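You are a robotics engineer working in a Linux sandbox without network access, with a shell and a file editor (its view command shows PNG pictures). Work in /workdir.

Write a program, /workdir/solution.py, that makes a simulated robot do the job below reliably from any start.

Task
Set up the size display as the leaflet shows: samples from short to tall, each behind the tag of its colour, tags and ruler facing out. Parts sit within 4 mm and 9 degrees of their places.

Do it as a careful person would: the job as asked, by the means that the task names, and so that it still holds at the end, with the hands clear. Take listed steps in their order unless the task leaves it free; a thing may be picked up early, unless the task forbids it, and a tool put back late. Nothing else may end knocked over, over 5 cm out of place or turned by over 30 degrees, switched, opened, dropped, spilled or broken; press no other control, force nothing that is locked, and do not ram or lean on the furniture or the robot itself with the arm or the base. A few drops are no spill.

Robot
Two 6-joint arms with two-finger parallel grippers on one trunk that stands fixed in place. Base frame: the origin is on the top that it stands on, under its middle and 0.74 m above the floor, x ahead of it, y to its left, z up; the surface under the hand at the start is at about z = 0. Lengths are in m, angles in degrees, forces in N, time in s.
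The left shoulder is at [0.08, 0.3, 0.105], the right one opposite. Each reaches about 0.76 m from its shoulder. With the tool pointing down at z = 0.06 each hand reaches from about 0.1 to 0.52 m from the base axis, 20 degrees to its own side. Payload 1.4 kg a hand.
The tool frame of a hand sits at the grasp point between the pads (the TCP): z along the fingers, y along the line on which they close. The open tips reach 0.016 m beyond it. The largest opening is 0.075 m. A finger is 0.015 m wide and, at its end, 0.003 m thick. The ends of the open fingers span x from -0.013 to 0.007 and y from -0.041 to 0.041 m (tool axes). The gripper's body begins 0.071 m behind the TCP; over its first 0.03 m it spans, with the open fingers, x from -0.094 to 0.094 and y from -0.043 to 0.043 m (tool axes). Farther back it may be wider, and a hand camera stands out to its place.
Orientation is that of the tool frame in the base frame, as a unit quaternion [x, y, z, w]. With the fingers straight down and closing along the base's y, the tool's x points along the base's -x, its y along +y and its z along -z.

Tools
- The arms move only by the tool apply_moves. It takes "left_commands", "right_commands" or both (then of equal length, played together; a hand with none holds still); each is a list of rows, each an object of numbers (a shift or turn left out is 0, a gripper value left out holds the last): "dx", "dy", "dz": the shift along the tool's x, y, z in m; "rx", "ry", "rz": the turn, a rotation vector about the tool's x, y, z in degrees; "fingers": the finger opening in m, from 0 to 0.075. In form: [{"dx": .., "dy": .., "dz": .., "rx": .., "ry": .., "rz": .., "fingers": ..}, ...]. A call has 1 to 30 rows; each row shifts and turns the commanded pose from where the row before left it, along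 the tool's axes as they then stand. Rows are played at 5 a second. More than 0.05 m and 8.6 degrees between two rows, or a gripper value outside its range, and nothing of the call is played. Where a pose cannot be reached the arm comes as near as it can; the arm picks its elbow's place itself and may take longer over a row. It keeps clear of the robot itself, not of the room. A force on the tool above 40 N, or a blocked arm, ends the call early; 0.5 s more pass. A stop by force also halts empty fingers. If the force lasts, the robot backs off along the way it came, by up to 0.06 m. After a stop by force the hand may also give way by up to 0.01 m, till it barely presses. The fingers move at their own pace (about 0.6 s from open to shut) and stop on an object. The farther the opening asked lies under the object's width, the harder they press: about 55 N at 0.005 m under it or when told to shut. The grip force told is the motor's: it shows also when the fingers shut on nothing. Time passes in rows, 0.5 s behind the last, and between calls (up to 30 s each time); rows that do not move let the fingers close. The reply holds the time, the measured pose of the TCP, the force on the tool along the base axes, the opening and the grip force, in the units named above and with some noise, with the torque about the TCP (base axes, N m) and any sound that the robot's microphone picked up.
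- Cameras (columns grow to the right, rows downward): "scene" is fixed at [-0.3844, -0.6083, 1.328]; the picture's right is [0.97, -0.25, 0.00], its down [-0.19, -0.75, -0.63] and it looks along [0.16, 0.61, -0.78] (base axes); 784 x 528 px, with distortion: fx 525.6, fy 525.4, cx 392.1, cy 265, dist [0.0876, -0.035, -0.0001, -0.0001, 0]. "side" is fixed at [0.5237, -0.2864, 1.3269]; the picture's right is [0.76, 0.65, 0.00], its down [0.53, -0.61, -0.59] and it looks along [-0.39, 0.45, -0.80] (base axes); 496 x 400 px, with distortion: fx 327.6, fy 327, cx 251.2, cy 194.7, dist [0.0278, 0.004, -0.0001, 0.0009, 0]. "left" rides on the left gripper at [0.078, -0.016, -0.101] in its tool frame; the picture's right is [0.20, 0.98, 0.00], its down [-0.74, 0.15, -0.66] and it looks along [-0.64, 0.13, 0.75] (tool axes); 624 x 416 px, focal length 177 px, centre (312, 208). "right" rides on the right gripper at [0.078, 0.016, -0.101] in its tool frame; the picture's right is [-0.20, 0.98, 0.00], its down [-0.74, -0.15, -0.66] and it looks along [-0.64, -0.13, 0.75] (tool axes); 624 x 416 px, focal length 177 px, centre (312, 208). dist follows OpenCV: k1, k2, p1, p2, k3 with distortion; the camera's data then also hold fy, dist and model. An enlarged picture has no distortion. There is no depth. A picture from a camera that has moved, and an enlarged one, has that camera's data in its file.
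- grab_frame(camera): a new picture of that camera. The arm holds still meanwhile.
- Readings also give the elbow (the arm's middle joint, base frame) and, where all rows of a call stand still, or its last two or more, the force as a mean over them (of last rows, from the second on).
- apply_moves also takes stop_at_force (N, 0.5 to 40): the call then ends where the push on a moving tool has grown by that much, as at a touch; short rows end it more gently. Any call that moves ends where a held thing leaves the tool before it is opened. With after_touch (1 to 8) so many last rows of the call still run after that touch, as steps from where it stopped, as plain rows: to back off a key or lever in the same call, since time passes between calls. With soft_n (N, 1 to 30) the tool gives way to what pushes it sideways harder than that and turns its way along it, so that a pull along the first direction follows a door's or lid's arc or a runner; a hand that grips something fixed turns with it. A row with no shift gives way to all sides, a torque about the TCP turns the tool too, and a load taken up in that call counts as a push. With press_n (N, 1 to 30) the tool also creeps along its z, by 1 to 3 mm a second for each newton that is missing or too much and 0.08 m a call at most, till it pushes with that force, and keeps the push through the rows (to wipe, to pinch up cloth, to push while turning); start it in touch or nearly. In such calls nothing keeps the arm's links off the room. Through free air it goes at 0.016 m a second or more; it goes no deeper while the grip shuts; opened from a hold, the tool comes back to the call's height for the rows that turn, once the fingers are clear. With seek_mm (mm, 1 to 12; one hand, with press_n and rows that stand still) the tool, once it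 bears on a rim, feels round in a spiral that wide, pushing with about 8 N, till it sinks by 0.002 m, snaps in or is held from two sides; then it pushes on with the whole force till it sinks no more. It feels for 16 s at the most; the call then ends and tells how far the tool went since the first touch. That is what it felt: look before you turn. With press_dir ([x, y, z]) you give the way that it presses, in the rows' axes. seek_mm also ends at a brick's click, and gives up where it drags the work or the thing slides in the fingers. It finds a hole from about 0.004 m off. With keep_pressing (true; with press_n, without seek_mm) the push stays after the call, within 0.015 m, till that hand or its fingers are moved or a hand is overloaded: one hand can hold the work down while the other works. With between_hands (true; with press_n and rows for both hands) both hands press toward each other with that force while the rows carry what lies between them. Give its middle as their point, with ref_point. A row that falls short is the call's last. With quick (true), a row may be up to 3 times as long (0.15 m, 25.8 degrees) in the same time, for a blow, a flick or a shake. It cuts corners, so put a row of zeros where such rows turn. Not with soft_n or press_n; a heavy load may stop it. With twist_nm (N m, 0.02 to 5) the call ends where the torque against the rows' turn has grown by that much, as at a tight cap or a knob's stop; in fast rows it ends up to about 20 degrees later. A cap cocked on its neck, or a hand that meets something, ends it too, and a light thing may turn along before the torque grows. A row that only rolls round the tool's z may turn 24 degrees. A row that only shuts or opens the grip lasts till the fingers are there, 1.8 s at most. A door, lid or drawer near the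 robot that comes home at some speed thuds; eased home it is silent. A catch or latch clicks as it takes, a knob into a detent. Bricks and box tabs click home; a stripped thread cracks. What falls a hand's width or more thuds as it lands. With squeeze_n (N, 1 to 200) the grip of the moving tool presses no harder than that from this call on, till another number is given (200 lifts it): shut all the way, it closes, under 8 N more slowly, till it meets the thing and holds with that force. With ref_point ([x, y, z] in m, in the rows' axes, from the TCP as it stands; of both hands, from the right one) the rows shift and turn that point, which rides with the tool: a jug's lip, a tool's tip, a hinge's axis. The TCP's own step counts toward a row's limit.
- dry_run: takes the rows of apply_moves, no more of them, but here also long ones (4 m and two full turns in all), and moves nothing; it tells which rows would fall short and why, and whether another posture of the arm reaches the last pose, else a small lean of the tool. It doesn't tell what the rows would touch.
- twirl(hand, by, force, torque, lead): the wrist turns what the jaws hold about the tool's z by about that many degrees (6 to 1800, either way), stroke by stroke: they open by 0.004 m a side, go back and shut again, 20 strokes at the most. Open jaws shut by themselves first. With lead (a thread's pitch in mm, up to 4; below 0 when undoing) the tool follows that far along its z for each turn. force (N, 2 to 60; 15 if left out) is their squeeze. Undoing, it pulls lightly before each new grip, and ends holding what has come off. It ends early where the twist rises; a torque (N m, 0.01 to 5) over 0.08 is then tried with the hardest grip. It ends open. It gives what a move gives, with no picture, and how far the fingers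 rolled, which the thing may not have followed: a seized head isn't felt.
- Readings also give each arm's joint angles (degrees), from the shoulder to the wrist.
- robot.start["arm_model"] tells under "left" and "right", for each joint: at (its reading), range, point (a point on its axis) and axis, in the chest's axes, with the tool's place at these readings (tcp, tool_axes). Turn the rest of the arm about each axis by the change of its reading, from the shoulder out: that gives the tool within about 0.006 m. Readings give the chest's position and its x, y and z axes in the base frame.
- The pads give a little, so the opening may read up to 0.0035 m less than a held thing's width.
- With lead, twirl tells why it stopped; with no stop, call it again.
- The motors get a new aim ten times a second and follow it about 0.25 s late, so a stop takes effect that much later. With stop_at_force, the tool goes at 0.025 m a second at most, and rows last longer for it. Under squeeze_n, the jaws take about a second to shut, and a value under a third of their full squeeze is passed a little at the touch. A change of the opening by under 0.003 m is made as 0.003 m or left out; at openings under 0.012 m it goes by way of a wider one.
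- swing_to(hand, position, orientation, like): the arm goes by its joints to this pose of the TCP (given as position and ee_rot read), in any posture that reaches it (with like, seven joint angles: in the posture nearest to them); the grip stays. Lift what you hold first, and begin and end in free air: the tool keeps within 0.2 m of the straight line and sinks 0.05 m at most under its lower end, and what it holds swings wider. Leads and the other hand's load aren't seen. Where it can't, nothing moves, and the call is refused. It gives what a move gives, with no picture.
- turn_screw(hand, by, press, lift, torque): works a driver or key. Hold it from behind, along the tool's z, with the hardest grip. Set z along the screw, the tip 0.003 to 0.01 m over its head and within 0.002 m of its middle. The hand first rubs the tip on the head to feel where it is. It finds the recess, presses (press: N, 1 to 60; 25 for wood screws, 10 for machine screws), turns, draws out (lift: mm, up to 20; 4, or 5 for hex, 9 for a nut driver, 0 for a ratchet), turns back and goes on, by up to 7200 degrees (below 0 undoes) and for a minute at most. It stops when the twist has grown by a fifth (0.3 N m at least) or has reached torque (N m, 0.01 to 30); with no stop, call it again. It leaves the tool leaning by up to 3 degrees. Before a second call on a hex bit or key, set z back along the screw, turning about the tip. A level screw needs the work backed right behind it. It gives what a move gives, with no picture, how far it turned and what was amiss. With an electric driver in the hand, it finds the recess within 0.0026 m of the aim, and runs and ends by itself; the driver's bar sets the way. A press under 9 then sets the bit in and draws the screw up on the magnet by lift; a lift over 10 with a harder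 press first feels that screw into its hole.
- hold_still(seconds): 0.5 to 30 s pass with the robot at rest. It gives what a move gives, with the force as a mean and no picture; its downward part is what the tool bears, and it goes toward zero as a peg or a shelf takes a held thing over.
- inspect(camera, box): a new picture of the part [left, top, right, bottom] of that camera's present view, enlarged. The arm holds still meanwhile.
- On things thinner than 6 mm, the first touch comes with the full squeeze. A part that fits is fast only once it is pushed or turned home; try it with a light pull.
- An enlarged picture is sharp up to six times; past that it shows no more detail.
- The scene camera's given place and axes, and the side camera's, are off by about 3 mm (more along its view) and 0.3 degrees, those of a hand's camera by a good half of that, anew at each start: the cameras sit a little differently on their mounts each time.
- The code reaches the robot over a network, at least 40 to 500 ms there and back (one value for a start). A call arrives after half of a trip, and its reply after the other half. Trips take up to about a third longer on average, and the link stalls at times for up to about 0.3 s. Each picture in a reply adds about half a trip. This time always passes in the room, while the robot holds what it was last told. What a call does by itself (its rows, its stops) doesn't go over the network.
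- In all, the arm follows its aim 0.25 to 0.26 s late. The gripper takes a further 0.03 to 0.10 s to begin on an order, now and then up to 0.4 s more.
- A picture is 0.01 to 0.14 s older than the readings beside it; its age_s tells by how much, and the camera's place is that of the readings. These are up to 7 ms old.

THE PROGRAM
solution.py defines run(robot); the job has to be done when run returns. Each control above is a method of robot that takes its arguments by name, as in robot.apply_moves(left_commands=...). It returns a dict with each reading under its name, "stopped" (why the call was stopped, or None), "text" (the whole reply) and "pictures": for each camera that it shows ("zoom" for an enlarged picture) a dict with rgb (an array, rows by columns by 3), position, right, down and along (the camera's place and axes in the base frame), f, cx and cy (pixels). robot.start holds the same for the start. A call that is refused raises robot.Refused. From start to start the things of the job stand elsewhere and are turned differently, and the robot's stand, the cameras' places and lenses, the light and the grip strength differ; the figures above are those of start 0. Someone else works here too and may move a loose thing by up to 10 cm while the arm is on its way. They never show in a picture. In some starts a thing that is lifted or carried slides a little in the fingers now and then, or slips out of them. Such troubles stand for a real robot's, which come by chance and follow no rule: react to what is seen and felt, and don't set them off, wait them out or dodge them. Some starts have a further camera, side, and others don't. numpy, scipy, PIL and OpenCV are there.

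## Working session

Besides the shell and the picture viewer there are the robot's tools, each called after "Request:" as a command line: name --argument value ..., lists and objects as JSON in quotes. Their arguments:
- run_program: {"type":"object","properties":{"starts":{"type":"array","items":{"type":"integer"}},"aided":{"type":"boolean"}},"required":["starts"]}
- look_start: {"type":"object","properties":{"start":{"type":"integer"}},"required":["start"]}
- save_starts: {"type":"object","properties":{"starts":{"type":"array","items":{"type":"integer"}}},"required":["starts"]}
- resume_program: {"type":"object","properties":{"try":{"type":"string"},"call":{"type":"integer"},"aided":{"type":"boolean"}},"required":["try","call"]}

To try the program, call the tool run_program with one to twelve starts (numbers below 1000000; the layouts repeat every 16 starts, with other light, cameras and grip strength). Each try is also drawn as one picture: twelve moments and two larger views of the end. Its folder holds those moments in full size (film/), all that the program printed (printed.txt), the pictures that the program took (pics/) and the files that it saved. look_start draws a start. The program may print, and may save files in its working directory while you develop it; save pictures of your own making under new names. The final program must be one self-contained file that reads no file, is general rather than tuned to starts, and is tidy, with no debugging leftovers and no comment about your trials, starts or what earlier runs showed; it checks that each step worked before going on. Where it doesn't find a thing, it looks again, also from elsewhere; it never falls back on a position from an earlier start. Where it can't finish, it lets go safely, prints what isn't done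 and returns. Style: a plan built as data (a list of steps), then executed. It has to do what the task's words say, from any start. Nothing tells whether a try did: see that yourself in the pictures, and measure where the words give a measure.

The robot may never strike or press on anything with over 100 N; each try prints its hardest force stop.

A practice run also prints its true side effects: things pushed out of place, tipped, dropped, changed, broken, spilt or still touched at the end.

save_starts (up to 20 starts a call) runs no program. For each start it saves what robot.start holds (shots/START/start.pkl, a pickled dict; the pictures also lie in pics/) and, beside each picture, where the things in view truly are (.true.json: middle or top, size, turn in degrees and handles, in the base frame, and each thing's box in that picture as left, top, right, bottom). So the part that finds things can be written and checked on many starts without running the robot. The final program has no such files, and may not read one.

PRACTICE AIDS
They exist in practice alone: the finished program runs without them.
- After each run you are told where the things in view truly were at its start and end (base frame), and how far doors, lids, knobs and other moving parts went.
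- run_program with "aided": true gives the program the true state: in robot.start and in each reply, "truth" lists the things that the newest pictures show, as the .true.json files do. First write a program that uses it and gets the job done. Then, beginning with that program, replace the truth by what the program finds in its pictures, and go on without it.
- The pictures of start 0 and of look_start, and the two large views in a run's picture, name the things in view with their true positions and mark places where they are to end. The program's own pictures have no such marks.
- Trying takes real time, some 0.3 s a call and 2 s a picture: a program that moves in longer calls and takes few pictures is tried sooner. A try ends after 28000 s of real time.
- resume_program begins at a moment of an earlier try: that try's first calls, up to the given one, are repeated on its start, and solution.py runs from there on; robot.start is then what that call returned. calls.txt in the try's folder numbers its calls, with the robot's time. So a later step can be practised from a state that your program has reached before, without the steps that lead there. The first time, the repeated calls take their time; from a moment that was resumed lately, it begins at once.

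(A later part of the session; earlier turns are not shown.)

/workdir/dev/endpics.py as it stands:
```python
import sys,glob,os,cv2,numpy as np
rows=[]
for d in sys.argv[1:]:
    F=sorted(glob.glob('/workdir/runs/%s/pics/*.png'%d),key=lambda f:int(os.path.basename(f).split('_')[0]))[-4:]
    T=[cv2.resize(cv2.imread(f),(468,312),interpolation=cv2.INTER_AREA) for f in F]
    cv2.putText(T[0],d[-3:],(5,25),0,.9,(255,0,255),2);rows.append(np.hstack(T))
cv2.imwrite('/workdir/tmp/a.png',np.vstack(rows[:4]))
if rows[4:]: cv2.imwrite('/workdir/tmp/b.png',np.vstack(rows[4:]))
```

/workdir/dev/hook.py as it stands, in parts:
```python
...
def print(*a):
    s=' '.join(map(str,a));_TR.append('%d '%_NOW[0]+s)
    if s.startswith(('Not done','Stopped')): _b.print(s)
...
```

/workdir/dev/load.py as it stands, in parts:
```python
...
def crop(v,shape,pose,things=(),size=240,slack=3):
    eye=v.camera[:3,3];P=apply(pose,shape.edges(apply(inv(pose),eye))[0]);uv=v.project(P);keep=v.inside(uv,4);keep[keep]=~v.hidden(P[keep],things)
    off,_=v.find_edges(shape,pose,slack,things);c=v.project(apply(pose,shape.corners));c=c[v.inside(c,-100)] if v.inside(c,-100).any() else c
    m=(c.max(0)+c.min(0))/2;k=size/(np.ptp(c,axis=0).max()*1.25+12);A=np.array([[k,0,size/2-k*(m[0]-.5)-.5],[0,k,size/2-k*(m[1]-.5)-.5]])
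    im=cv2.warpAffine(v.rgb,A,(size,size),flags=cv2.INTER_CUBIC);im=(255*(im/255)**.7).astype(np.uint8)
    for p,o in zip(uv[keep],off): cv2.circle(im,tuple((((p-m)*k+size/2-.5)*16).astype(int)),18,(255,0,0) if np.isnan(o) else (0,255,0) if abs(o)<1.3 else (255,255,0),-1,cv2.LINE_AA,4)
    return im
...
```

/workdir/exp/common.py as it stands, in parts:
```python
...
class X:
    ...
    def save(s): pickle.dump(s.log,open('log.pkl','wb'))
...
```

View /workdir/tmp/a.png

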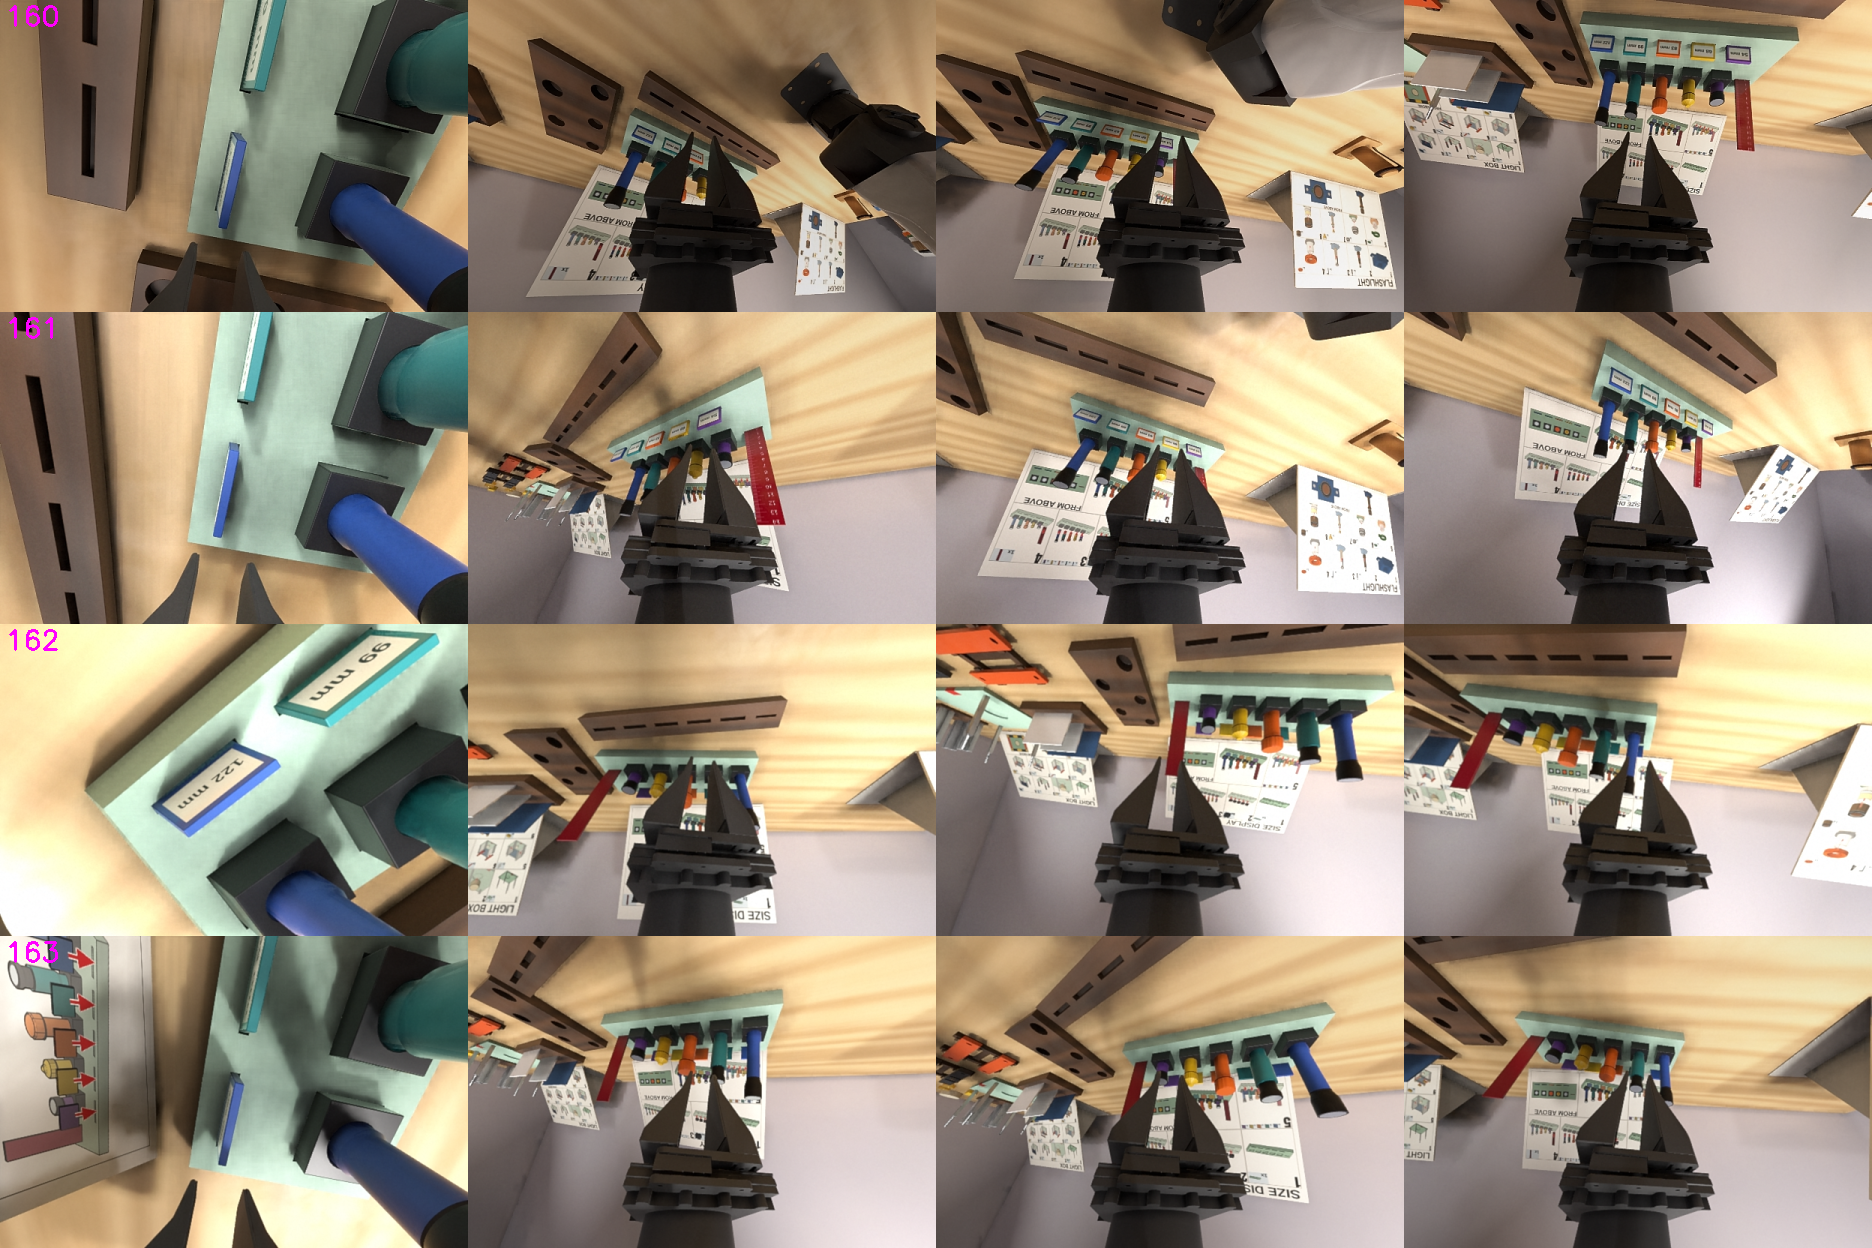

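View /workdir/tmp/b.png

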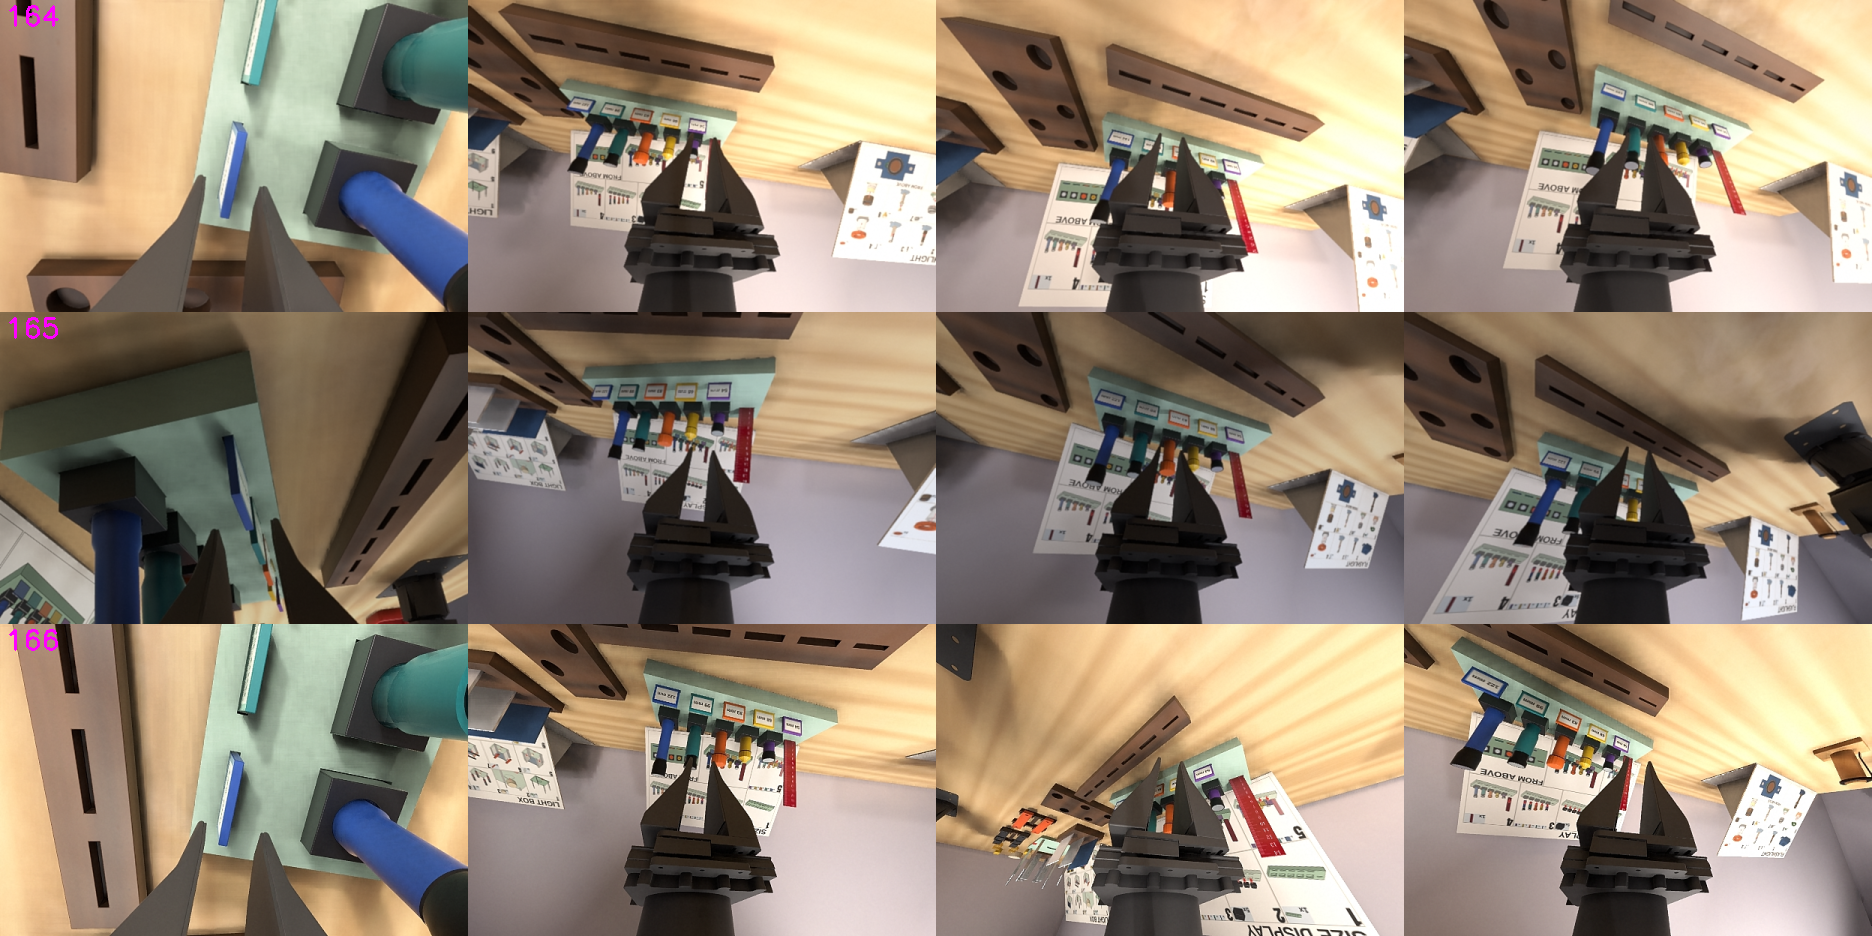

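Request:
run_program --starts '[167,168,169,170,171,172,173]' --aided false

```text
start 167: the program ran to its end; ended at 3147 s after 1978 calls; force stops 0; side effects: none; picture: runs/028_start167/film.png
truly, at the start (base frame, m): display board middle [0.417, 0.235, 0.014], turned -81.0 degrees; short ruler middle [0.234, 0.416, 0.087], turned -77.0 degrees; plinth middle [0.168, 0.265, 0.014], turned 152.0 degrees; key light middle [0.424, -0.145, 0.027], turned 138.0 degrees; size tag middle [0.281, 0.213, 0.032], turned -77.0 degrees; plinth middle [0.55, 0.461, 0.014], turned 101.0 degrees; pill capsule middle [0.136, 0.191, 0.034], turned -112.0 degrees; size tag middle [0.244, 0.367, 0.032], turned -77.0 degrees; plinth middle [0.146, 0.406, 0.014], turned 130.0 degrees; match case middle [0.23, -0.082, 0.042], turned -48.0 degrees; size tag middle [0.293, 0.161, 0.032], turned -77.0 degrees; plinth middle [0.448, 0.567, 0.014], turned 175.0 degrees; monocular middle [0.166, 0.011, 0.05], turned -43.0 degrees; size tag middle [0.256, 0.316, 0.032], turned -77.0 degrees; plinth middle [0.386, 0.515, 0.014], turned 80.0 degrees; penlight middle [0.389, -0.012, 0.066], turned -80.0 degrees
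truly, at the end (base frame, m): display board middle [0.417, 0.235, 0.014], turned -81.0 degrees; short ruler middle [0.414, 0.371, 0.091], turned -80.0 degrees; plinth middle [0.448, 0.165, 0.034], turned 9.0 degrees; key light middle [0.422, 0.32, 0.057], turned -108.0 degrees; size tag middle [0.363, 0.312, 0.036], turned -82.0 degrees; pill capsule middle [0.431, 0.269, 0.064], turned -164.0 degrees; size tag middle [0.373, 0.259, 0.036], turned -81.0 degrees; plinth middle [0.439, 0.218, 0.034], turned -81.0 degrees; match case middle [0.439, 0.218, 0.072], turned -39.0 degrees; size tag middle [0.381, 0.207, 0.036], turned -81.0 degrees; plinth middle [0.431, 0.269, 0.034], turned 99.0 degrees; monocular middle [0.448, 0.165, 0.08], turned -65.0 degrees; size tag middle [0.39, 0.154, 0.036], turned -81.0 degrees; plinth middle [0.422, 0.321, 0.034], turned -81.0 degrees; penlight middle [0.389, -0.012, 0.066], turned -80.0 degrees; size tag middle [0.398, 0.103, 0.036], turned -81.0 degrees
Placing: plinth 1.
Placing: plinth 2.
Placing: plinth 3.
Placing: plinth 4.
Recovering, as the plinth is not where it was.
Placing: plinth 5.
Placing: plinth 5.
Placing: key light.
Placing: pill capsule.
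Placing: match case.
Placing: monocular.
Placing: ruler.
Placing: key light's tag.
Placing: pill capsule's tag.
Placing: match case's tag.
Placing: monocular's tag.
Placing: penlight's tag.
Placing: plinth 5.
Placing: plinth 5.
Not done: plinth 5, as it was not found.
Not done: penlight, as plinth 5 is not in place.

start 168: the program ran to its end; ended at 2164 s after 1267 calls; force stops 0; side effects: none; picture: runs/028_start168/film.png
truly, at the start (base frame, m): display board middle [0.458, 0.353, 0.014], turned 87.0 degrees; short ruler middle [0.236, 0.507, 0.087], turned -87.0 degrees; plinth middle [0.418, 0.603, 0.014], turned 145.0 degrees; key light middle [0.119, 0.183, 0.027], turned 114.0 degrees; size tag middle [0.245, 0.298, 0.032], turned -87.0 degrees; plinth middle [0.204, 0.577, 0.014], turned 21.0 degrees; pill capsule middle [0.503, 0.044, 0.034], turned -57.0 degrees; size tag middle [0.237, 0.457, 0.032], turned -87.0 degrees; plinth middle [0.129, 0.409, 0.014], turned -72.0 degrees; match case middle [0.32, 0.38, 0.042], turned 100.0 degrees; size tag middle [0.247, 0.245, 0.032], turned -87.0 degrees; plinth middle [0.283, 0.671, 0.014], turned 145.0 degrees; monocular middle [0.185, 0.141, 0.05], turned -122.0 degrees; size tag middle [0.24, 0.404, 0.032], turned -87.0 degrees; plinth middle [0.378, 0.801, 0.014], turned -116.0 degrees; penlight middle [0.352, 0.145, 0.066], turned -92.0 degrees
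truly, at the end (base frame, m): display board middle [0.458, 0.353, 0.014], turned 87.0 degrees; short ruler middle [0.25, 0.601, 0.015], turned 3.0 degrees; plinth middle [0.432, 0.27, 0.034], turned 87.0 degrees; key light middle [0.432, 0.27, 0.057], turned 80.0 degrees; size tag middle [0.494, 0.266, 0.036], turned 87.0 degrees; plinth middle [0.445, 0.482, 0.034], turned 87.0 degrees; pill capsule middle [0.435, 0.323, 0.064], turned -30.0 degrees; size tag middle [0.496, 0.319, 0.036], turned 86.0 degrees; plinth middle [0.438, 0.376, 0.034], turned -93.0 degrees; match case middle [0.438, 0.376, 0.072], turned 7.0 degrees; size tag middle [0.502, 0.365, 0.048], turned 87.0 degrees; plinth middle [0.435, 0.323, 0.034], turned 177.0 degrees; monocular middle [0.441, 0.429, 0.08], turned -66.0 degrees; size tag middle [0.502, 0.425, 0.036], turned 86.0 degrees; plinth middle [0.441, 0.429, 0.034], turned -93.0 degrees; penlight middle [0.444, 0.482, 0.091], turned -50.0 degrees
Placing: plinth 1.
Placing: plinth 2.
Placing: plinth 3.
Placing: plinth 4.
Placing: plinth 5.
Placing: key light.
Placing: pill capsule.
Placing: match case.
Placing: monocular.
Recovering, as the monocular did not go in.
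Placing: penlight.
Placing: ruler.
Recovering, as the ruler did not go in.
Recovering, as the ruler did not go in.
Recovering, as the ruler did not go in.
Recovering, as the ruler is not where it was.
Placing: ruler.
Placing: key light's tag.
Placing: pill capsule's tag.
Recovering, as the pill capsule's tag did not go in.
Placing: match case's tag.
Placing: monocular's tag.
Placing: penlight's tag.
Placing: ruler.
Placing: ruler.
Not done: ruler, as it is out of reach.

start 169: the program ran to its end; ended at 1825 s after 1018 calls; force stops 0; side effects: none; picture: runs/028_start169/film.png
truly, at the start (base frame, m): display board middle [0.4, 0.33, 0.014], turned -90.0 degrees; short ruler middle [0.271, 0.538, 0.087], turned -85.0 degrees; plinth middle [0.483, 0.555, 0.014], turned 19.0 degrees; key light middle [0.483, 0.003, 0.027], turned 6.0 degrees; size tag middle [0.289, 0.33, 0.032], turned -85.0 degrees; plinth middle [0.365, 0.654, 0.014], turned -171.0 degrees; pill capsule middle [0.313, -0.032, 0.034], turned 72.0 degrees; size tag middle [0.274, 0.488, 0.032], turned -85.0 degrees; plinth middle [0.41, 0.561, 0.014], turned -94.0 degrees; match case middle [0.465, 0.084, 0.042], turned -130.0 degrees; size tag middle [0.294, 0.277, 0.032], turned -85.0 degrees; plinth middle [0.188, 0.614, 0.014], turned -133.0 degrees; monocular middle [0.493, 0.263, 0.05], turned 32.0 degrees; size tag middle [0.279, 0.436, 0.032], turned -85.0 degrees; plinth middle [0.2, 0.321, 0.014], turned 125.0 degrees; penlight middle [0.318, 0.106, 0.066], turned -80.0 degrees
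truly, at the end (base frame, m): display board middle [0.4, 0.33, 0.014], turned -90.0 degrees; short ruler middle [0.42, 0.464, 0.091], turned -90.0 degrees; plinth middle [0.419, 0.204, 0.034], turned -90.0 degrees; key light middle [0.419, 0.414, 0.057], turned 96.0 degrees; size tag middle [0.36, 0.415, 0.036], turned -90.0 degrees; plinth middle [0.419, 0.362, 0.034], turned 0.0 degrees; pill capsule middle [0.419, 0.361, 0.064], turned 57.0 degrees; size tag middle [0.36, 0.361, 0.036], turned -90.0 degrees; plinth middle [0.419, 0.256, 0.034], turned 90.0 degrees; match case middle [0.419, 0.309, 0.072], turned -131.0 degrees; size tag middle [0.36, 0.308, 0.036], turned -91.0 degrees; plinth middle [0.419, 0.414, 0.034], turned 180.0 degrees; monocular middle [0.419, 0.256, 0.08], turned 62.0 degrees; size tag middle [0.36, 0.257, 0.036], turned -90.0 degrees; plinth middle [0.419, 0.309, 0.034], turned 90.0 degrees; penlight middle [0.419, 0.204, 0.091], turned -66.0 degrees
Placing: plinth 1.
Placing: plinth 2.
Recovering, as the plinth is not where it was.
Placing: plinth 3.
Placing: plinth 4.
Placing: plinth 5.
Placing: key light.
Placing: pill capsule.
Placing: match case.
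Placing: monocular.
Placing: penlight.
Placing: ruler.
Recovering, as the ruler did not go in.
Recovering, as the ruler did not go in.
Recovering, as the ruler did not go in.
Placing: key light's tag.
Placing: pill capsule's tag.
Placing: match case's tag.
Placing: monocular's tag.
Placing: penlight's tag.

start 170: the program ran to its end; ended at 1405 s after 885 calls; force stops 0; side effects: none; picture: runs/028_start170/film.png
truly, at the start (base frame, m): display board middle [0.394, 0.352, 0.014], turned -99.0 degrees; short ruler middle [0.257, 0.465, 0.087], turned -90.0 degrees; plinth middle [0.285, 0.65, 0.014], turned -75.0 degrees; key light middle [0.386, -0.005, 0.027], turned -176.0 degrees; size tag middle [0.255, 0.256, 0.032], turned -90.0 degrees; plinth middle [0.108, 0.547, 0.014], turned 51.0 degrees; pill capsule middle [0.495, 0.101, 0.034], turned 130.0 degrees; plinth middle [0.157, 0.246, 0.014], turned -63.0 degrees; match case middle [0.128, 0.128, 0.042], turned 39.0 degrees; size tag middle [0.255, 0.203, 0.032], turned -90.0 degrees; plinth middle [0.368, 0.621, 0.014], turned 21.0 degrees; monocular middle [0.572, 0.074, 0.05], turned -140.0 degrees; size tag middle [0.255, 0.362, 0.032], turned -90.0 degrees; plinth middle [0.171, 0.434, 0.014], turned 102.0 degrees; penlight middle [0.355, 0.105, 0.066], turned -90.0 degrees; light box base middle [0.415, -0.38, 0.078], turned -90.0 degrees
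truly, at the end (base frame, m): display board middle [0.394, 0.352, 0.014], turned -99.0 degrees; short ruler middle [0.434, 0.482, 0.091], turned -99.0 degrees; plinth middle [0.418, 0.381, 0.034], turned -9.0 degrees; key light middle [0.426, 0.433, 0.057], turned -110.0 degrees; size tag middle [0.367, 0.443, 0.036], turned -98.0 degrees; plinth middle [0.426, 0.433, 0.034], turned 81.0 degrees; pill capsule middle [0.417, 0.382, 0.064], turned -105.0 degrees; size tag middle [0.359, 0.39, 0.036], turned -99.0 degrees; plinth middle [0.394, 0.224, 0.034], turned -9.0 degrees; match case middle [0.409, 0.328, 0.072], turned 15.0 degrees; size tag middle [0.351, 0.337, 0.036], turned -99.0 degrees; plinth middle [0.41, 0.328, 0.034], turned 81.0 degrees; monocular middle [0.401, 0.276, 0.08], turned -105.0 degrees; size tag middle [0.343, 0.286, 0.036], turned -98.0 degrees; plinth middle [0.402, 0.276, 0.034], turned -99.0 degrees; penlight middle [0.394, 0.225, 0.091], turned -130.0 degrees
Placing: plinth 1.
Placing: plinth 2.
Placing: plinth 3.
Placing: plinth 4.
Placing: plinth 5.
Placing: key light.
Placing: pill capsule.
Placing: match case.
Placing: monocular.
Placing: penlight.
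Placing: ruler.
Placing: key light's tag.
Placing: pill capsule's tag.
Placing: match case's tag.
Placing: monocular's tag.
Placing: penlight's tag.
Recovering, as the penlight's tag did not go in.

start 171: the program ran to its end; ended at 1557 s after 1037 calls; force stops 0; side effects: none; picture: runs/028_start171/film.png
truly, at the start (base frame, m): display board middle [0.364, 0.0, 0.014], turned -93.0 degrees; short ruler middle [0.24, 0.141, 0.087], turned -92.0 degrees; plinth middle [0.141, 0.009, 0.014], turned 127.0 degrees; key light middle [0.256, -0.376, 0.027], turned 38.0 degrees; size tag middle [0.233, -0.067, 0.032], turned -92.0 degrees; plinth middle [0.512, 0.307, 0.014], turned 142.0 degrees; pill capsule middle [0.469, -0.294, 0.034], turned 166.0 degrees; size tag middle [0.237, 0.091, 0.032], turned -92.0 degrees; plinth middle [0.414, 0.258, 0.014], turned -98.0 degrees; match case middle [0.144, -0.067, 0.042], turned -97.0 degrees; size tag middle [0.231, -0.12, 0.032], turned -92.0 degrees; plinth middle [0.213, 0.318, 0.014], turned -86.0 degrees; monocular middle [0.143, -0.177, 0.05], turned -109.0 degrees; size tag middle [0.236, 0.039, 0.032], turned -92.0 degrees; plinth middle [0.48, -0.031, 0.014], turned -85.0 degrees; penlight middle [0.355, -0.245, 0.066], turned -90.0 degrees
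truly, at the end (base frame, m): display board middle [0.364, 0.0, 0.014], turned -93.0 degrees; short ruler middle [0.393, 0.134, 0.09], turned -93.0 degrees; plinth middle [0.378, -0.128, 0.034], turned 88.0 degrees; key light middle [0.387, 0.083, 0.057], turned 171.0 degrees; size tag middle [0.328, 0.086, 0.036], turned -93.0 degrees; plinth middle [0.386, 0.03, 0.034], turned -3.0 degrees; pill capsule middle [0.386, 0.03, 0.064], turned -136.0 degrees; size tag middle [0.325, 0.033, 0.036], turned -93.0 degrees; plinth middle [0.387, 0.083, 0.034], turned 177.0 degrees; match case middle [0.383, -0.023, 0.072], turned -98.0 degrees; size tag middle [0.323, -0.02, 0.036], turned -93.0 degrees; plinth middle [0.38, -0.076, 0.034], turned 87.0 degrees; monocular middle [0.38, -0.076, 0.08], turned -36.0 degrees; size tag middle [0.321, -0.072, 0.036], turned -92.0 degrees; plinth middle [0.383, -0.023, 0.034], turned -2.0 degrees; penlight middle [0.378, -0.129, 0.091], turned -47.0 degrees
Placing: plinth 1.
Placing: plinth 2.
Placing: plinth 3.
Recovering, as the plinth did not go in.
Placing: plinth 4.
Placing: plinth 5.
Placing: key light.
Placing: pill capsule.
Placing: match case.
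Placing: monocular.
Placing: penlight.
Recovering, as the penlight missed its seat.
Placing: ruler.
Placing: key light's tag.
Placing: pill capsule's tag.
Placing: match case's tag.
Placing: monocular's tag.
Placing: penlight's tag.

start 172: the program ran to its end; ended at 1792 s after 1219 calls; force stops 0; side effects: none; picture: runs/028_start172/film.png
truly, at the start (base frame, m): display board middle [0.33, 0.052, 0.014], turned -83.0 degrees; short ruler middle [0.209, 0.182, 0.087], turned -90.0 degrees; plinth middle [0.458, 0.277, 0.014], turned -162.0 degrees; key light middle [0.496, -0.254, 0.027], turned 88.0 degrees; size tag middle [0.207, -0.027, 0.032], turned -90.0 degrees; plinth middle [0.318, 0.31, 0.014], turned -147.0 degrees; pill capsule middle [0.142, -0.065, 0.034], turned 112.0 degrees; size tag middle [0.207, 0.132, 0.032], turned -90.0 degrees; plinth middle [0.091, 0.067, 0.014], turned 64.0 degrees; match case middle [0.087, -0.055, 0.042], turned -2.0 degrees; size tag middle [0.207, -0.08, 0.032], turned -90.0 degrees; plinth middle [0.156, 0.294, 0.014], turned 72.0 degrees; monocular middle [0.173, -0.207, 0.05], turned 13.0 degrees; size tag middle [0.207, 0.079, 0.032], turned -90.0 degrees; plinth middle [0.282, 0.415, 0.014], turned 13.0 degrees; penlight middle [0.305, -0.195, 0.066], turned -90.0 degrees
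truly, at the end (base frame, m): display board middle [0.33, 0.052, 0.014], turned -83.0 degrees; short ruler middle [0.333, 0.188, 0.091], turned -83.0 degrees; plinth middle [0.358, -0.02, 0.034], turned -173.0 degrees; key light middle [0.338, 0.139, 0.057], turned 79.0 degrees; size tag middle [0.279, 0.131, 0.036], turned -83.0 degrees; plinth middle [0.338, 0.139, 0.034], turned -83.0 degrees; pill capsule middle [0.344, 0.087, 0.064], turned 27.0 degrees; size tag middle [0.286, 0.078, 0.036], turned -83.0 degrees; plinth middle [0.352, 0.034, 0.034], turned 97.0 degrees; match case middle [0.352, 0.034, 0.072], turned -71.0 degrees; size tag middle [0.293, 0.026, 0.036], turned -83.0 degrees; plinth middle [0.366, -0.072, 0.034], turned -173.0 degrees; monocular middle [0.358, -0.02, 0.08], turned -146.0 degrees; size tag middle [0.299, -0.027, 0.036], turned -83.0 degrees; plinth middle [0.345, 0.086, 0.034], turned -173.0 degrees; penlight middle [0.366, -0.072, 0.091], turned -39.0 degrees
Placing: plinth 1.
Placing: plinth 2.
Placing: plinth 3.
Placing: plinth 4.
Placing: plinth 5.
Placing: key light.
Placing: pill capsule.
Placing: match case.
Placing: monocular.
Placing: penlight.
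Placing: ruler.
Recovering, as the ruler missed its seat.
Recovering, as the ruler did not go in.
Recovering, as the ruler did not go in.
Recovering, as the ruler did not go in.
Placing: key light's tag.
Placing: pill capsule's tag.
Placing: match case's tag.
Placing: monocular's tag.
Placing: penlight's tag.

start 173: the program ran to its end; ended at 3718 s after 2294 calls; force stops 0; side effects: none; picture: runs/028_start173/film.png
truly, at the start (base frame, m): display board middle [0.411, 0.255, 0.014], turned -92.0 degrees; short ruler middle [0.257, 0.415, 0.087], turned -90.0 degrees; plinth middle [0.387, 0.541, 0.014], turned 50.0 degrees; key light middle [0.272, -0.066, 0.027], turned -146.0 degrees; size tag middle [0.255, 0.206, 0.032], turned -90.0 degrees; plinth middle [0.4, 0.458, 0.014], turned 146.0 degrees; pill capsule middle [0.315, 0.295, 0.034], turned 74.0 degrees; size tag middle [0.255, 0.365, 0.032], turned -90.0 degrees; plinth middle [0.186, 0.394, 0.014], turned -20.0 degrees; match case middle [0.191, 0.177, 0.042], turned 142.0 degrees; size tag middle [0.255, 0.153, 0.032], turned -90.0 degrees; plinth middle [0.333, 0.628, 0.014], turned 71.0 degrees; monocular middle [0.28, 0.087, 0.05], turned 76.0 degrees; size tag middle [0.255, 0.312, 0.032], turned -90.0 degrees; plinth middle [0.212, 0.507, 0.014], turned 20.0 degrees; penlight middle [0.355, 0.055, 0.066], turned -90.0 degrees
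truly, at the end (base frame, m): display board middle [0.411, 0.255, 0.014], turned -92.0 degrees; short ruler middle [0.435, 0.39, 0.091], turned -92.0 degrees; plinth middle [0.43, 0.234, 0.034], turned -2.0 degrees; key light middle [0.432, 0.34, 0.057], turned 17.0 degrees; size tag middle [0.373, 0.341, 0.036], turned -92.0 degrees; plinth middle [0.428, 0.181, 0.034], turned -2.0 degrees; pill capsule middle [0.431, 0.286, 0.064], turned 14.0 degrees; size tag middle [0.372, 0.288, 0.036], turned -92.0 degrees; plinth middle [0.426, 0.128, 0.034], turned -92.0 degrees; match case middle [0.429, 0.234, 0.072], turned 95.0 degrees; size tag middle [0.37, 0.236, 0.036], turned -92.0 degrees; plinth middle [0.433, 0.34, 0.034], turned 88.0 degrees; monocular middle [0.428, 0.181, 0.08], turned 119.0 degrees; size tag middle [0.368, 0.182, 0.04], turned -92.0 degrees; plinth middle [0.432, 0.286, 0.034], turned -92.0 degrees; penlight middle [0.426, 0.129, 0.091], turned -90.0 degrees
ght's tag in.
Recovering, as there is no room to set the penlight's tag in.
Recovering, as there is no room to set the penlight's tag in.
Recovering, as there is no room to set the penlight's tag in.
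Recovering, as there is no room to set the penlight's tag in.
Recovering, as there is no room to set the penlight's tag in.
Recovering, as there is no room to set the penlight's tag in.
Recovering, as there is no room to set the penlight's tag in.
Recovering, as there is no room to set the penlight's tag in.
Recovering, as there is no room to set the penlight's tag in.
Recovering, as there is no room to set the penlight's tag in.
Recovering, as there is no room to set the penlight's tag in.
Recovering, as there is no room to set the penlight's tag in.
Recovering, as there is no room to set the penlight's tag in.
Recovering, as there is no room to set the penlight's tag in.
Recovering, as there is no room to set the penlight's tag in.
Recovering, as there is no room to set the penlight's tag in.
Recovering, as the left hand did not get to its place.
Placing: penlight's tag.
Recovering, as the left hand did not get to its place.
Recovering, as the left hand did not get to its place.
Recovering, as the left hand did not get to its place.
Recovering, as the left hand did not get to its place.
Recovering, as the left hand did not get to its place.
Recovering, as the left hand did not get to its place.
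Recovering, as the left hand did not get to its place.
Recovering, as the left hand did not get to its place.
Recovering, as the left hand did not get to its place.
Recovering, as the left hand did not get to its place.
Recovering, as the left hand did not get to its place.
Recovering, as the left hand did not get to its place.
Placing: penlight's tag.
Recovering, as the left hand did not get to its place.
Recovering, as the left hand did not get to its place.
Recovering, as the left hand did not get to its place.
Recovering, as the left hand did not get to its place.
Recovering, as the left hand did not get to its place.
Recovering, as the left hand did not get to its place.
Recovering, as the left hand did not get to its place.
Recovering, as the left hand did not get to its place.
Recovering, as the left hand did not get to its place.
Recovering, as the left hand did not get to its place.
Recovering, as the left hand did not get to its place.
Recovering, as the left hand did not get to its place.
Not done: penlight's tag, as the left hand did not get to its place.
```

```bash
cd /workdir
uniq -c runs/028_start173/printed.txt | head -60; head -c 1500 runs/028_start173/calls.txt; ls runs/028_start173/pics | head -12; cat runs/028_start173/pics/$(ls runs/028_start173/pics | grep json | sed -n 20p) | head -c 900
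```

```text
      1 Placing: plinth 1.
      1 Placing: plinth 2.
      1 Placing: plinth 3.
      1 Placing: plinth 4.
      1 Placing: plinth 5.
      1 Placing: key light.
      1 Placing: pill capsule.
      1 Placing: match case.
      1 Placing: monocular.
      1 Placing: penlight.
      1 Placing: ruler.
      1 Placing: key light's tag.
      1 Placing: pill capsule's tag.
      1 Placing: match case's tag.
      1 Placing: monocular's tag.
      1 Placing: penlight's tag.
      2 Recovering, as the penlight's tag missed its seat.
      1 Recovering, as the left hand did not get to its place.
      1 Recovering, as the penlight's tag missed its seat.
      1 Recovering, as the left hand did not get to its place.
      1 Recovering, as the penlight's tag is not where it was.
      3 Recovering, as there is no room to set the penlight's tag in.
      5 Recovering, as the penlight's tag is not where it was.
      1 Placing: penlight's tag.
      5 Recovering, as the penlight's tag is not where it was.
      3 Recovering, as the left hand did not get to its place.
      1 Recovering, as the tag rack is not where it was.
      1 Recovering, as the penlight's tag missed its seat.
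     21 Recovering, as there is no room to set the penlight's tag in.
      1 Recovering, as the left hand did not get to its place.
      1 Placing: penlight's tag.
     12 Recovering, as the left hand did not get to its place.
      1 Placing: penlight's tag.
     12 Recovering, as the left hand did not get to its place.
      1 Not done: penlight's tag, as the left hand did not get to its place.
1 0.2 s dry_run
2 2.9 s apply_moves
3 3.1 s dry_run
4 8.1 s apply_moves
5 8.3 s dry_run
6 10.0 s apply_moves
7 10.3 s dry_run
8 15.2 s apply_moves
9 15.5 s dry_run
10 22.2 s apply_moves
11 23.1 s apply_moves
12 23.4 s grab_frame
13 23.8 s inspect
14 24.1 s inspect
15 24.4 s dry_run
16 27.6 s apply_moves
17 27.8 s grab_frame
18 28.2 s inspect
19 28.5 s inspect
20 28.9 s dry_run
21 32.0 s apply_moves
22 32.2 s grab_frame
23 32.5 s inspect
24 32.9 s inspect
25 33.2 s dry_run
26 36.5 s apply_moves
27 36.8 s grab_frame
28 37.1 s inspect
29 37.5 s inspect
30 37.8 s dry_run
31 41.0 s apply_moves
32 41.2 s grab_frame
33 41.6 s inspect
34 41.9 s inspect
35 42.3 s dry_run
36 45.6 s apply_moves
37 45.8 s grab_frame
38 46.2 s inspect
39 46.5 s inspect
40 46.9 s dry_run
41 50.0 s apply_moves
42 50.2 s grab_frame
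43 50.5 s inspect
44 50.9 s inspect
45 51.3 s dry_run
46 58.0 s apply_moves
47 58.3 s dry_run
48 61.6 s apply_moves
49 61.8 s grab_frame
50 62.2 s inspect
51 62.5 s inspect
52 62.9 s dry_run
53 66.0 s apply_moves
54 66.2 s grab_frame
55 66.6 s inspect
56 66.9 s inspect
57 67.3 s dry_run
58 70.4 s apply_moves
59 70.7 s grab_frame
60 71.0 s inspect
61 71.3 s inspect
62 71.7 s dry_run
63 74.8 s apply_moves
64 75.0 s grab_frame
65 75.4 s inspect
66 75.8 s inspect
67 76.1 s dry_run
68 79.5 s apply_moves
69 79.7 s grab_frame
70 80.0 s inspect
71 80.4 s inspect
72 80.8 s dry_run
73 84.1 s apply_moves
74 84.3 s grab_frame
75 84.7 s inspect
76 85.0 s inspect
77 85.4 s dry_run
78 88.7 s app000_left.json
000_left.png
000_right.json
000_right.png
000_scene.json
000_scene.png
000_side.json
000_side.png
015_left.json
015_left.png
016_zoom.json
016_zoom.png
{"position": [0.2346, 0.3903, 0.4262], "right": [-0.1088, -0.85, -0.5154], "down": [-0.9551, -0.0544, 0.2913], "along": [-0.2757, 0.524, -0.8059], "f": 177.0, "cx": 312.0, "cy": 208.0, "age_s": 0.043}
```

```bash
cd /workdir; python3 dev/endpics.py 028_start1{67,68,73,69,70,71,72}; python3 - <<'E'
from PIL import Image
T=[Image.open('runs/028_start%d/film.png'%s).crop((0,600,640,1000)).resize((960,600)) for s in (167,168)]
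W=Image.new('RGB',(1920,600));[W.paste(t,(960*i,0)) for i,t in enumerate(T)];W.save('tmp/c.png')
E
```

```text
(no output)
```

View /workdir/tmp/a.png

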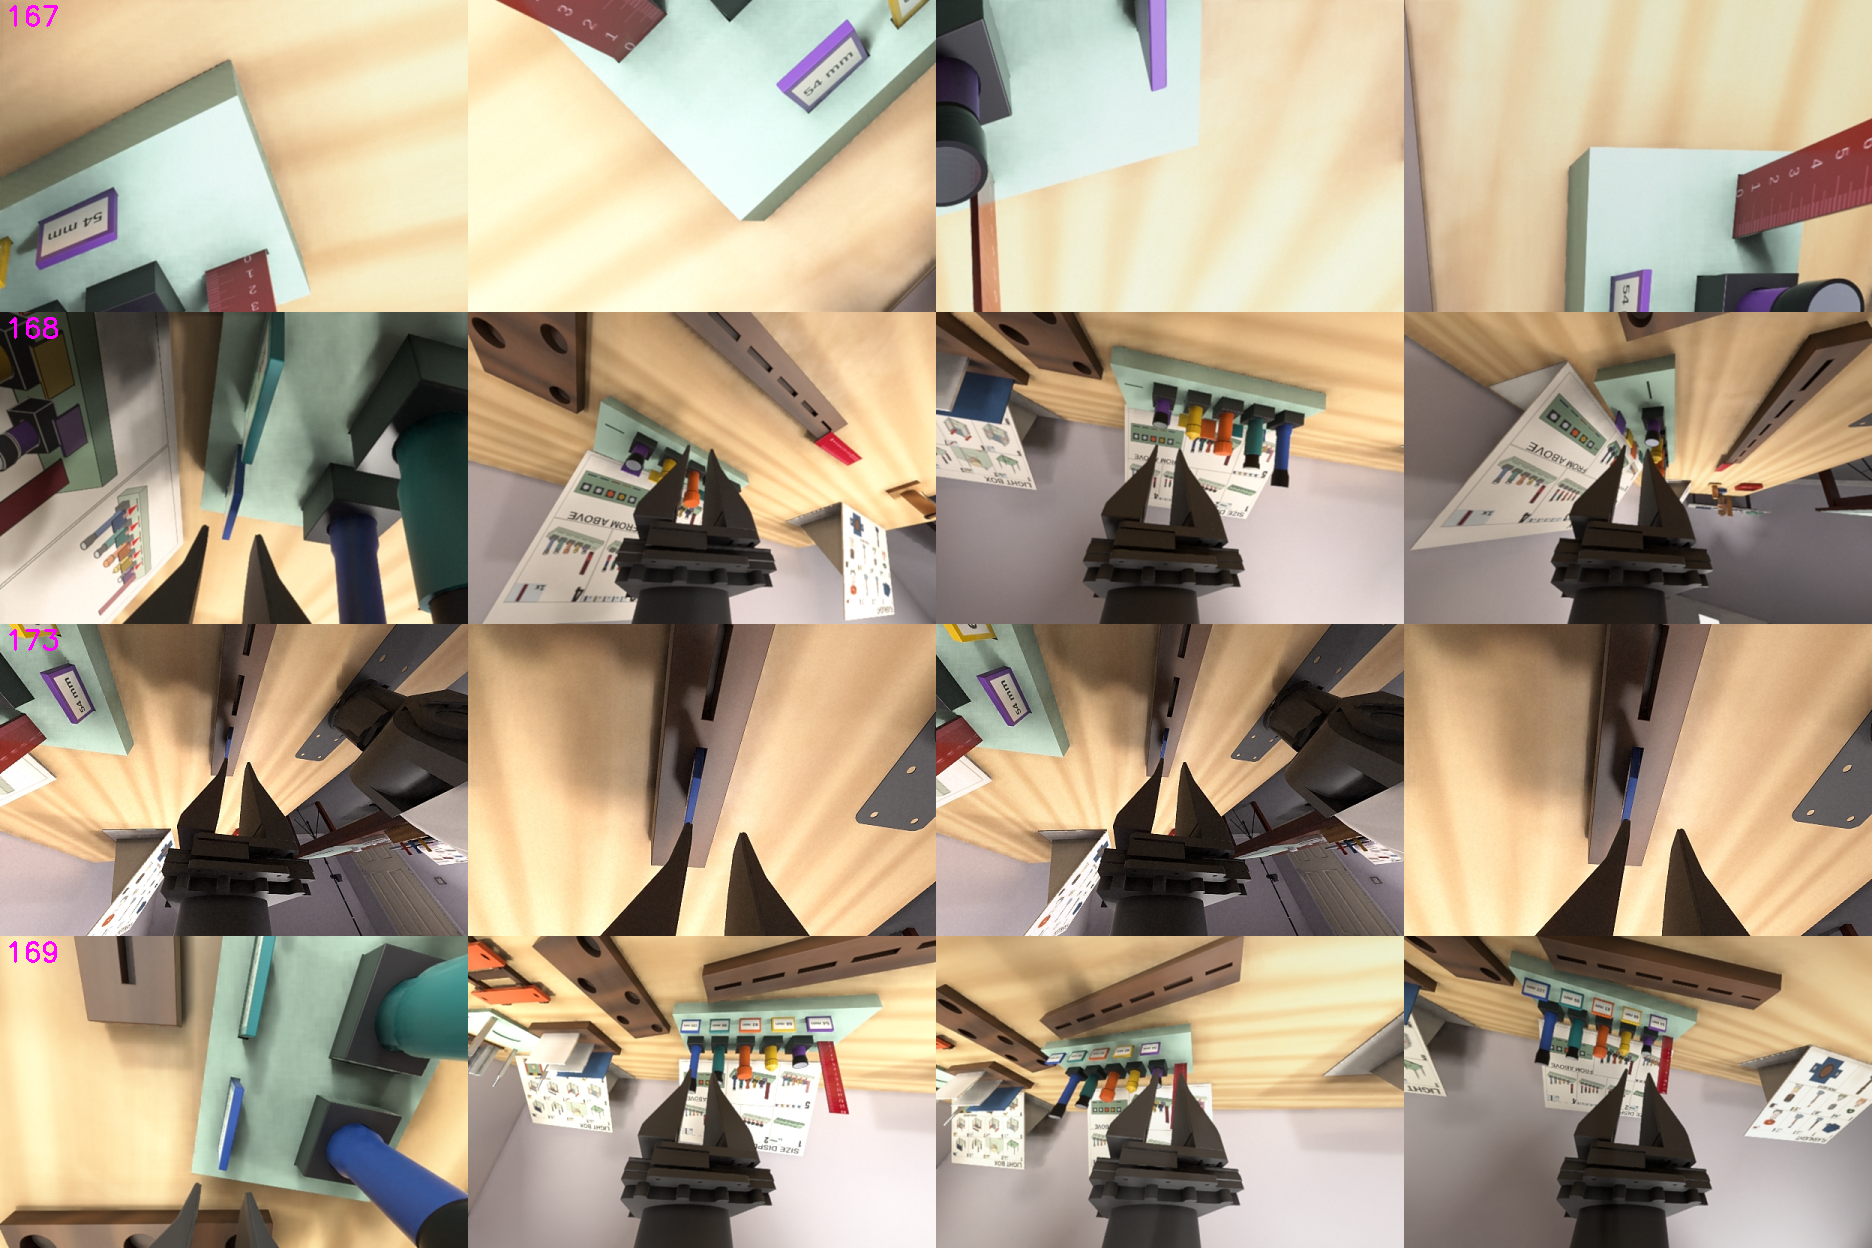

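View /workdir/tmp/c.png

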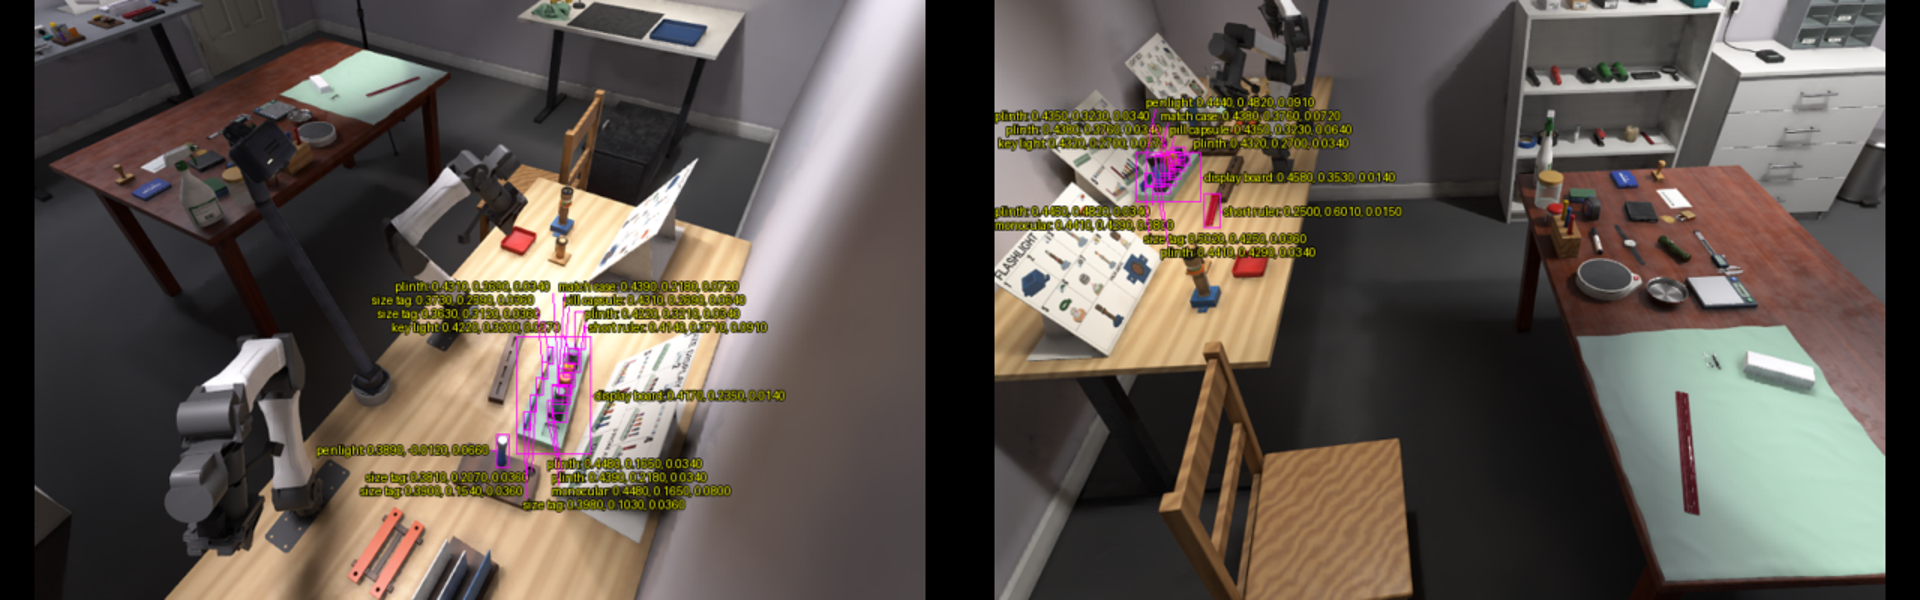

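```bash
cd /workdir; cat > dev/sheet.py <<'E'
# sheet.py run lo hi [cols] [step] : the pictures numbered lo..hi
import sys,glob,os,cv2,numpy as np
d,lo,hi=sys.argv[1],int(sys.argv[2]),int(sys.argv[3]);cols=int(sys.argv[4]) if sys.argv[4:] else 6;step=int(sys.argv[5]) if sys.argv[5:] else 1
n=lambda f:int(os.path.basename(f).split('_')[0])
F=[f for f in sorted(glob.glob('/workdir/runs/%s/pics/*.png'%d),key=n) if lo<=n(f)<=hi][::step];w=1872//cols;T=[]
for f in F:
    im=cv2.resize(cv2.imread(f),(w,w*2//3),interpolation=cv2.INTER_AREA);cv2.putText(im,str(n(f)),(3,16),0,.55,(255,0,255),2);T.append(im)
while len(T)%cols: T.append(T[0]*0)
cv2.imwrite('/workdir/tmp/a.png',np.vstack([np.hstack(T[i:i+cols]) for i in range(0,len(T),cols)]));print(len(F))
E
for s in 167 168 173; do ls runs/028_start$s/pics | grep png | sort -n | tail -1; grep -cE "grab_frame|inspect" runs/028_start$s/calls.txt; done; ls runs/028_start168/pics | grep png | sort -n | tail -100 | tr '\n' ' ' | sed 's/.png//g'
```

```text
2043_zoom.png
637
1327_left.png
332
2351_zoom.png
416
952_left 953_zoom 954_zoom 957_left 958_zoom 959_zoom 962_left 963_zoom 964_zoom 974_right 975_zoom 976_zoom 979_right 980_zoom 981_zoom 984_right 985_zoom 986_zoom 989_right 990_zoom 991_zoom 994_right 995_zoom 996_zoom 999_right 1000_zoom 1001_zoom 1004_right 1005_zoom 1006_zoom 1011_right 1012_zoom 1013_zoom 1016_right 1017_zoom 1018_zoom 1021_right 1022_zoom 1023_zoom 1026_right 1027_zoom 1028_zoom 1031_right 1032_zoom 1033_zoom 1036_right 1037_zoom 1038_zoom 1041_right 1042_zoom 1043_zoom 1052_zoom 1058_zoom 1062_zoom 1066_zoom 1073_zoom 1077_zoom 1083_zoom 1089_zoom 1095_left 1096_zoom 1105_zoom 1112_left 1113_zoom 1116_zoom 1133_zoom 1139_left 1140_zoom 1148_zoom 1154_left 1155_zoom 1158_zoom 1176_left 1177_zoom 1180_zoom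 1197_zoom 1201_left 1202_zoom 1210_zoom 1216_left 1217_zoom 1220_zoom 1235_zoom 1240_left 1241_zoom 1250_zoom 1256_left 1257_zoom 1260_zoom 1273_zoom 1277_left 1278_zoom 1287_zoom 1295_left 1296_zoom 1298_zoom 1314_zoom 1318_left 1322_left 1327_left 
```

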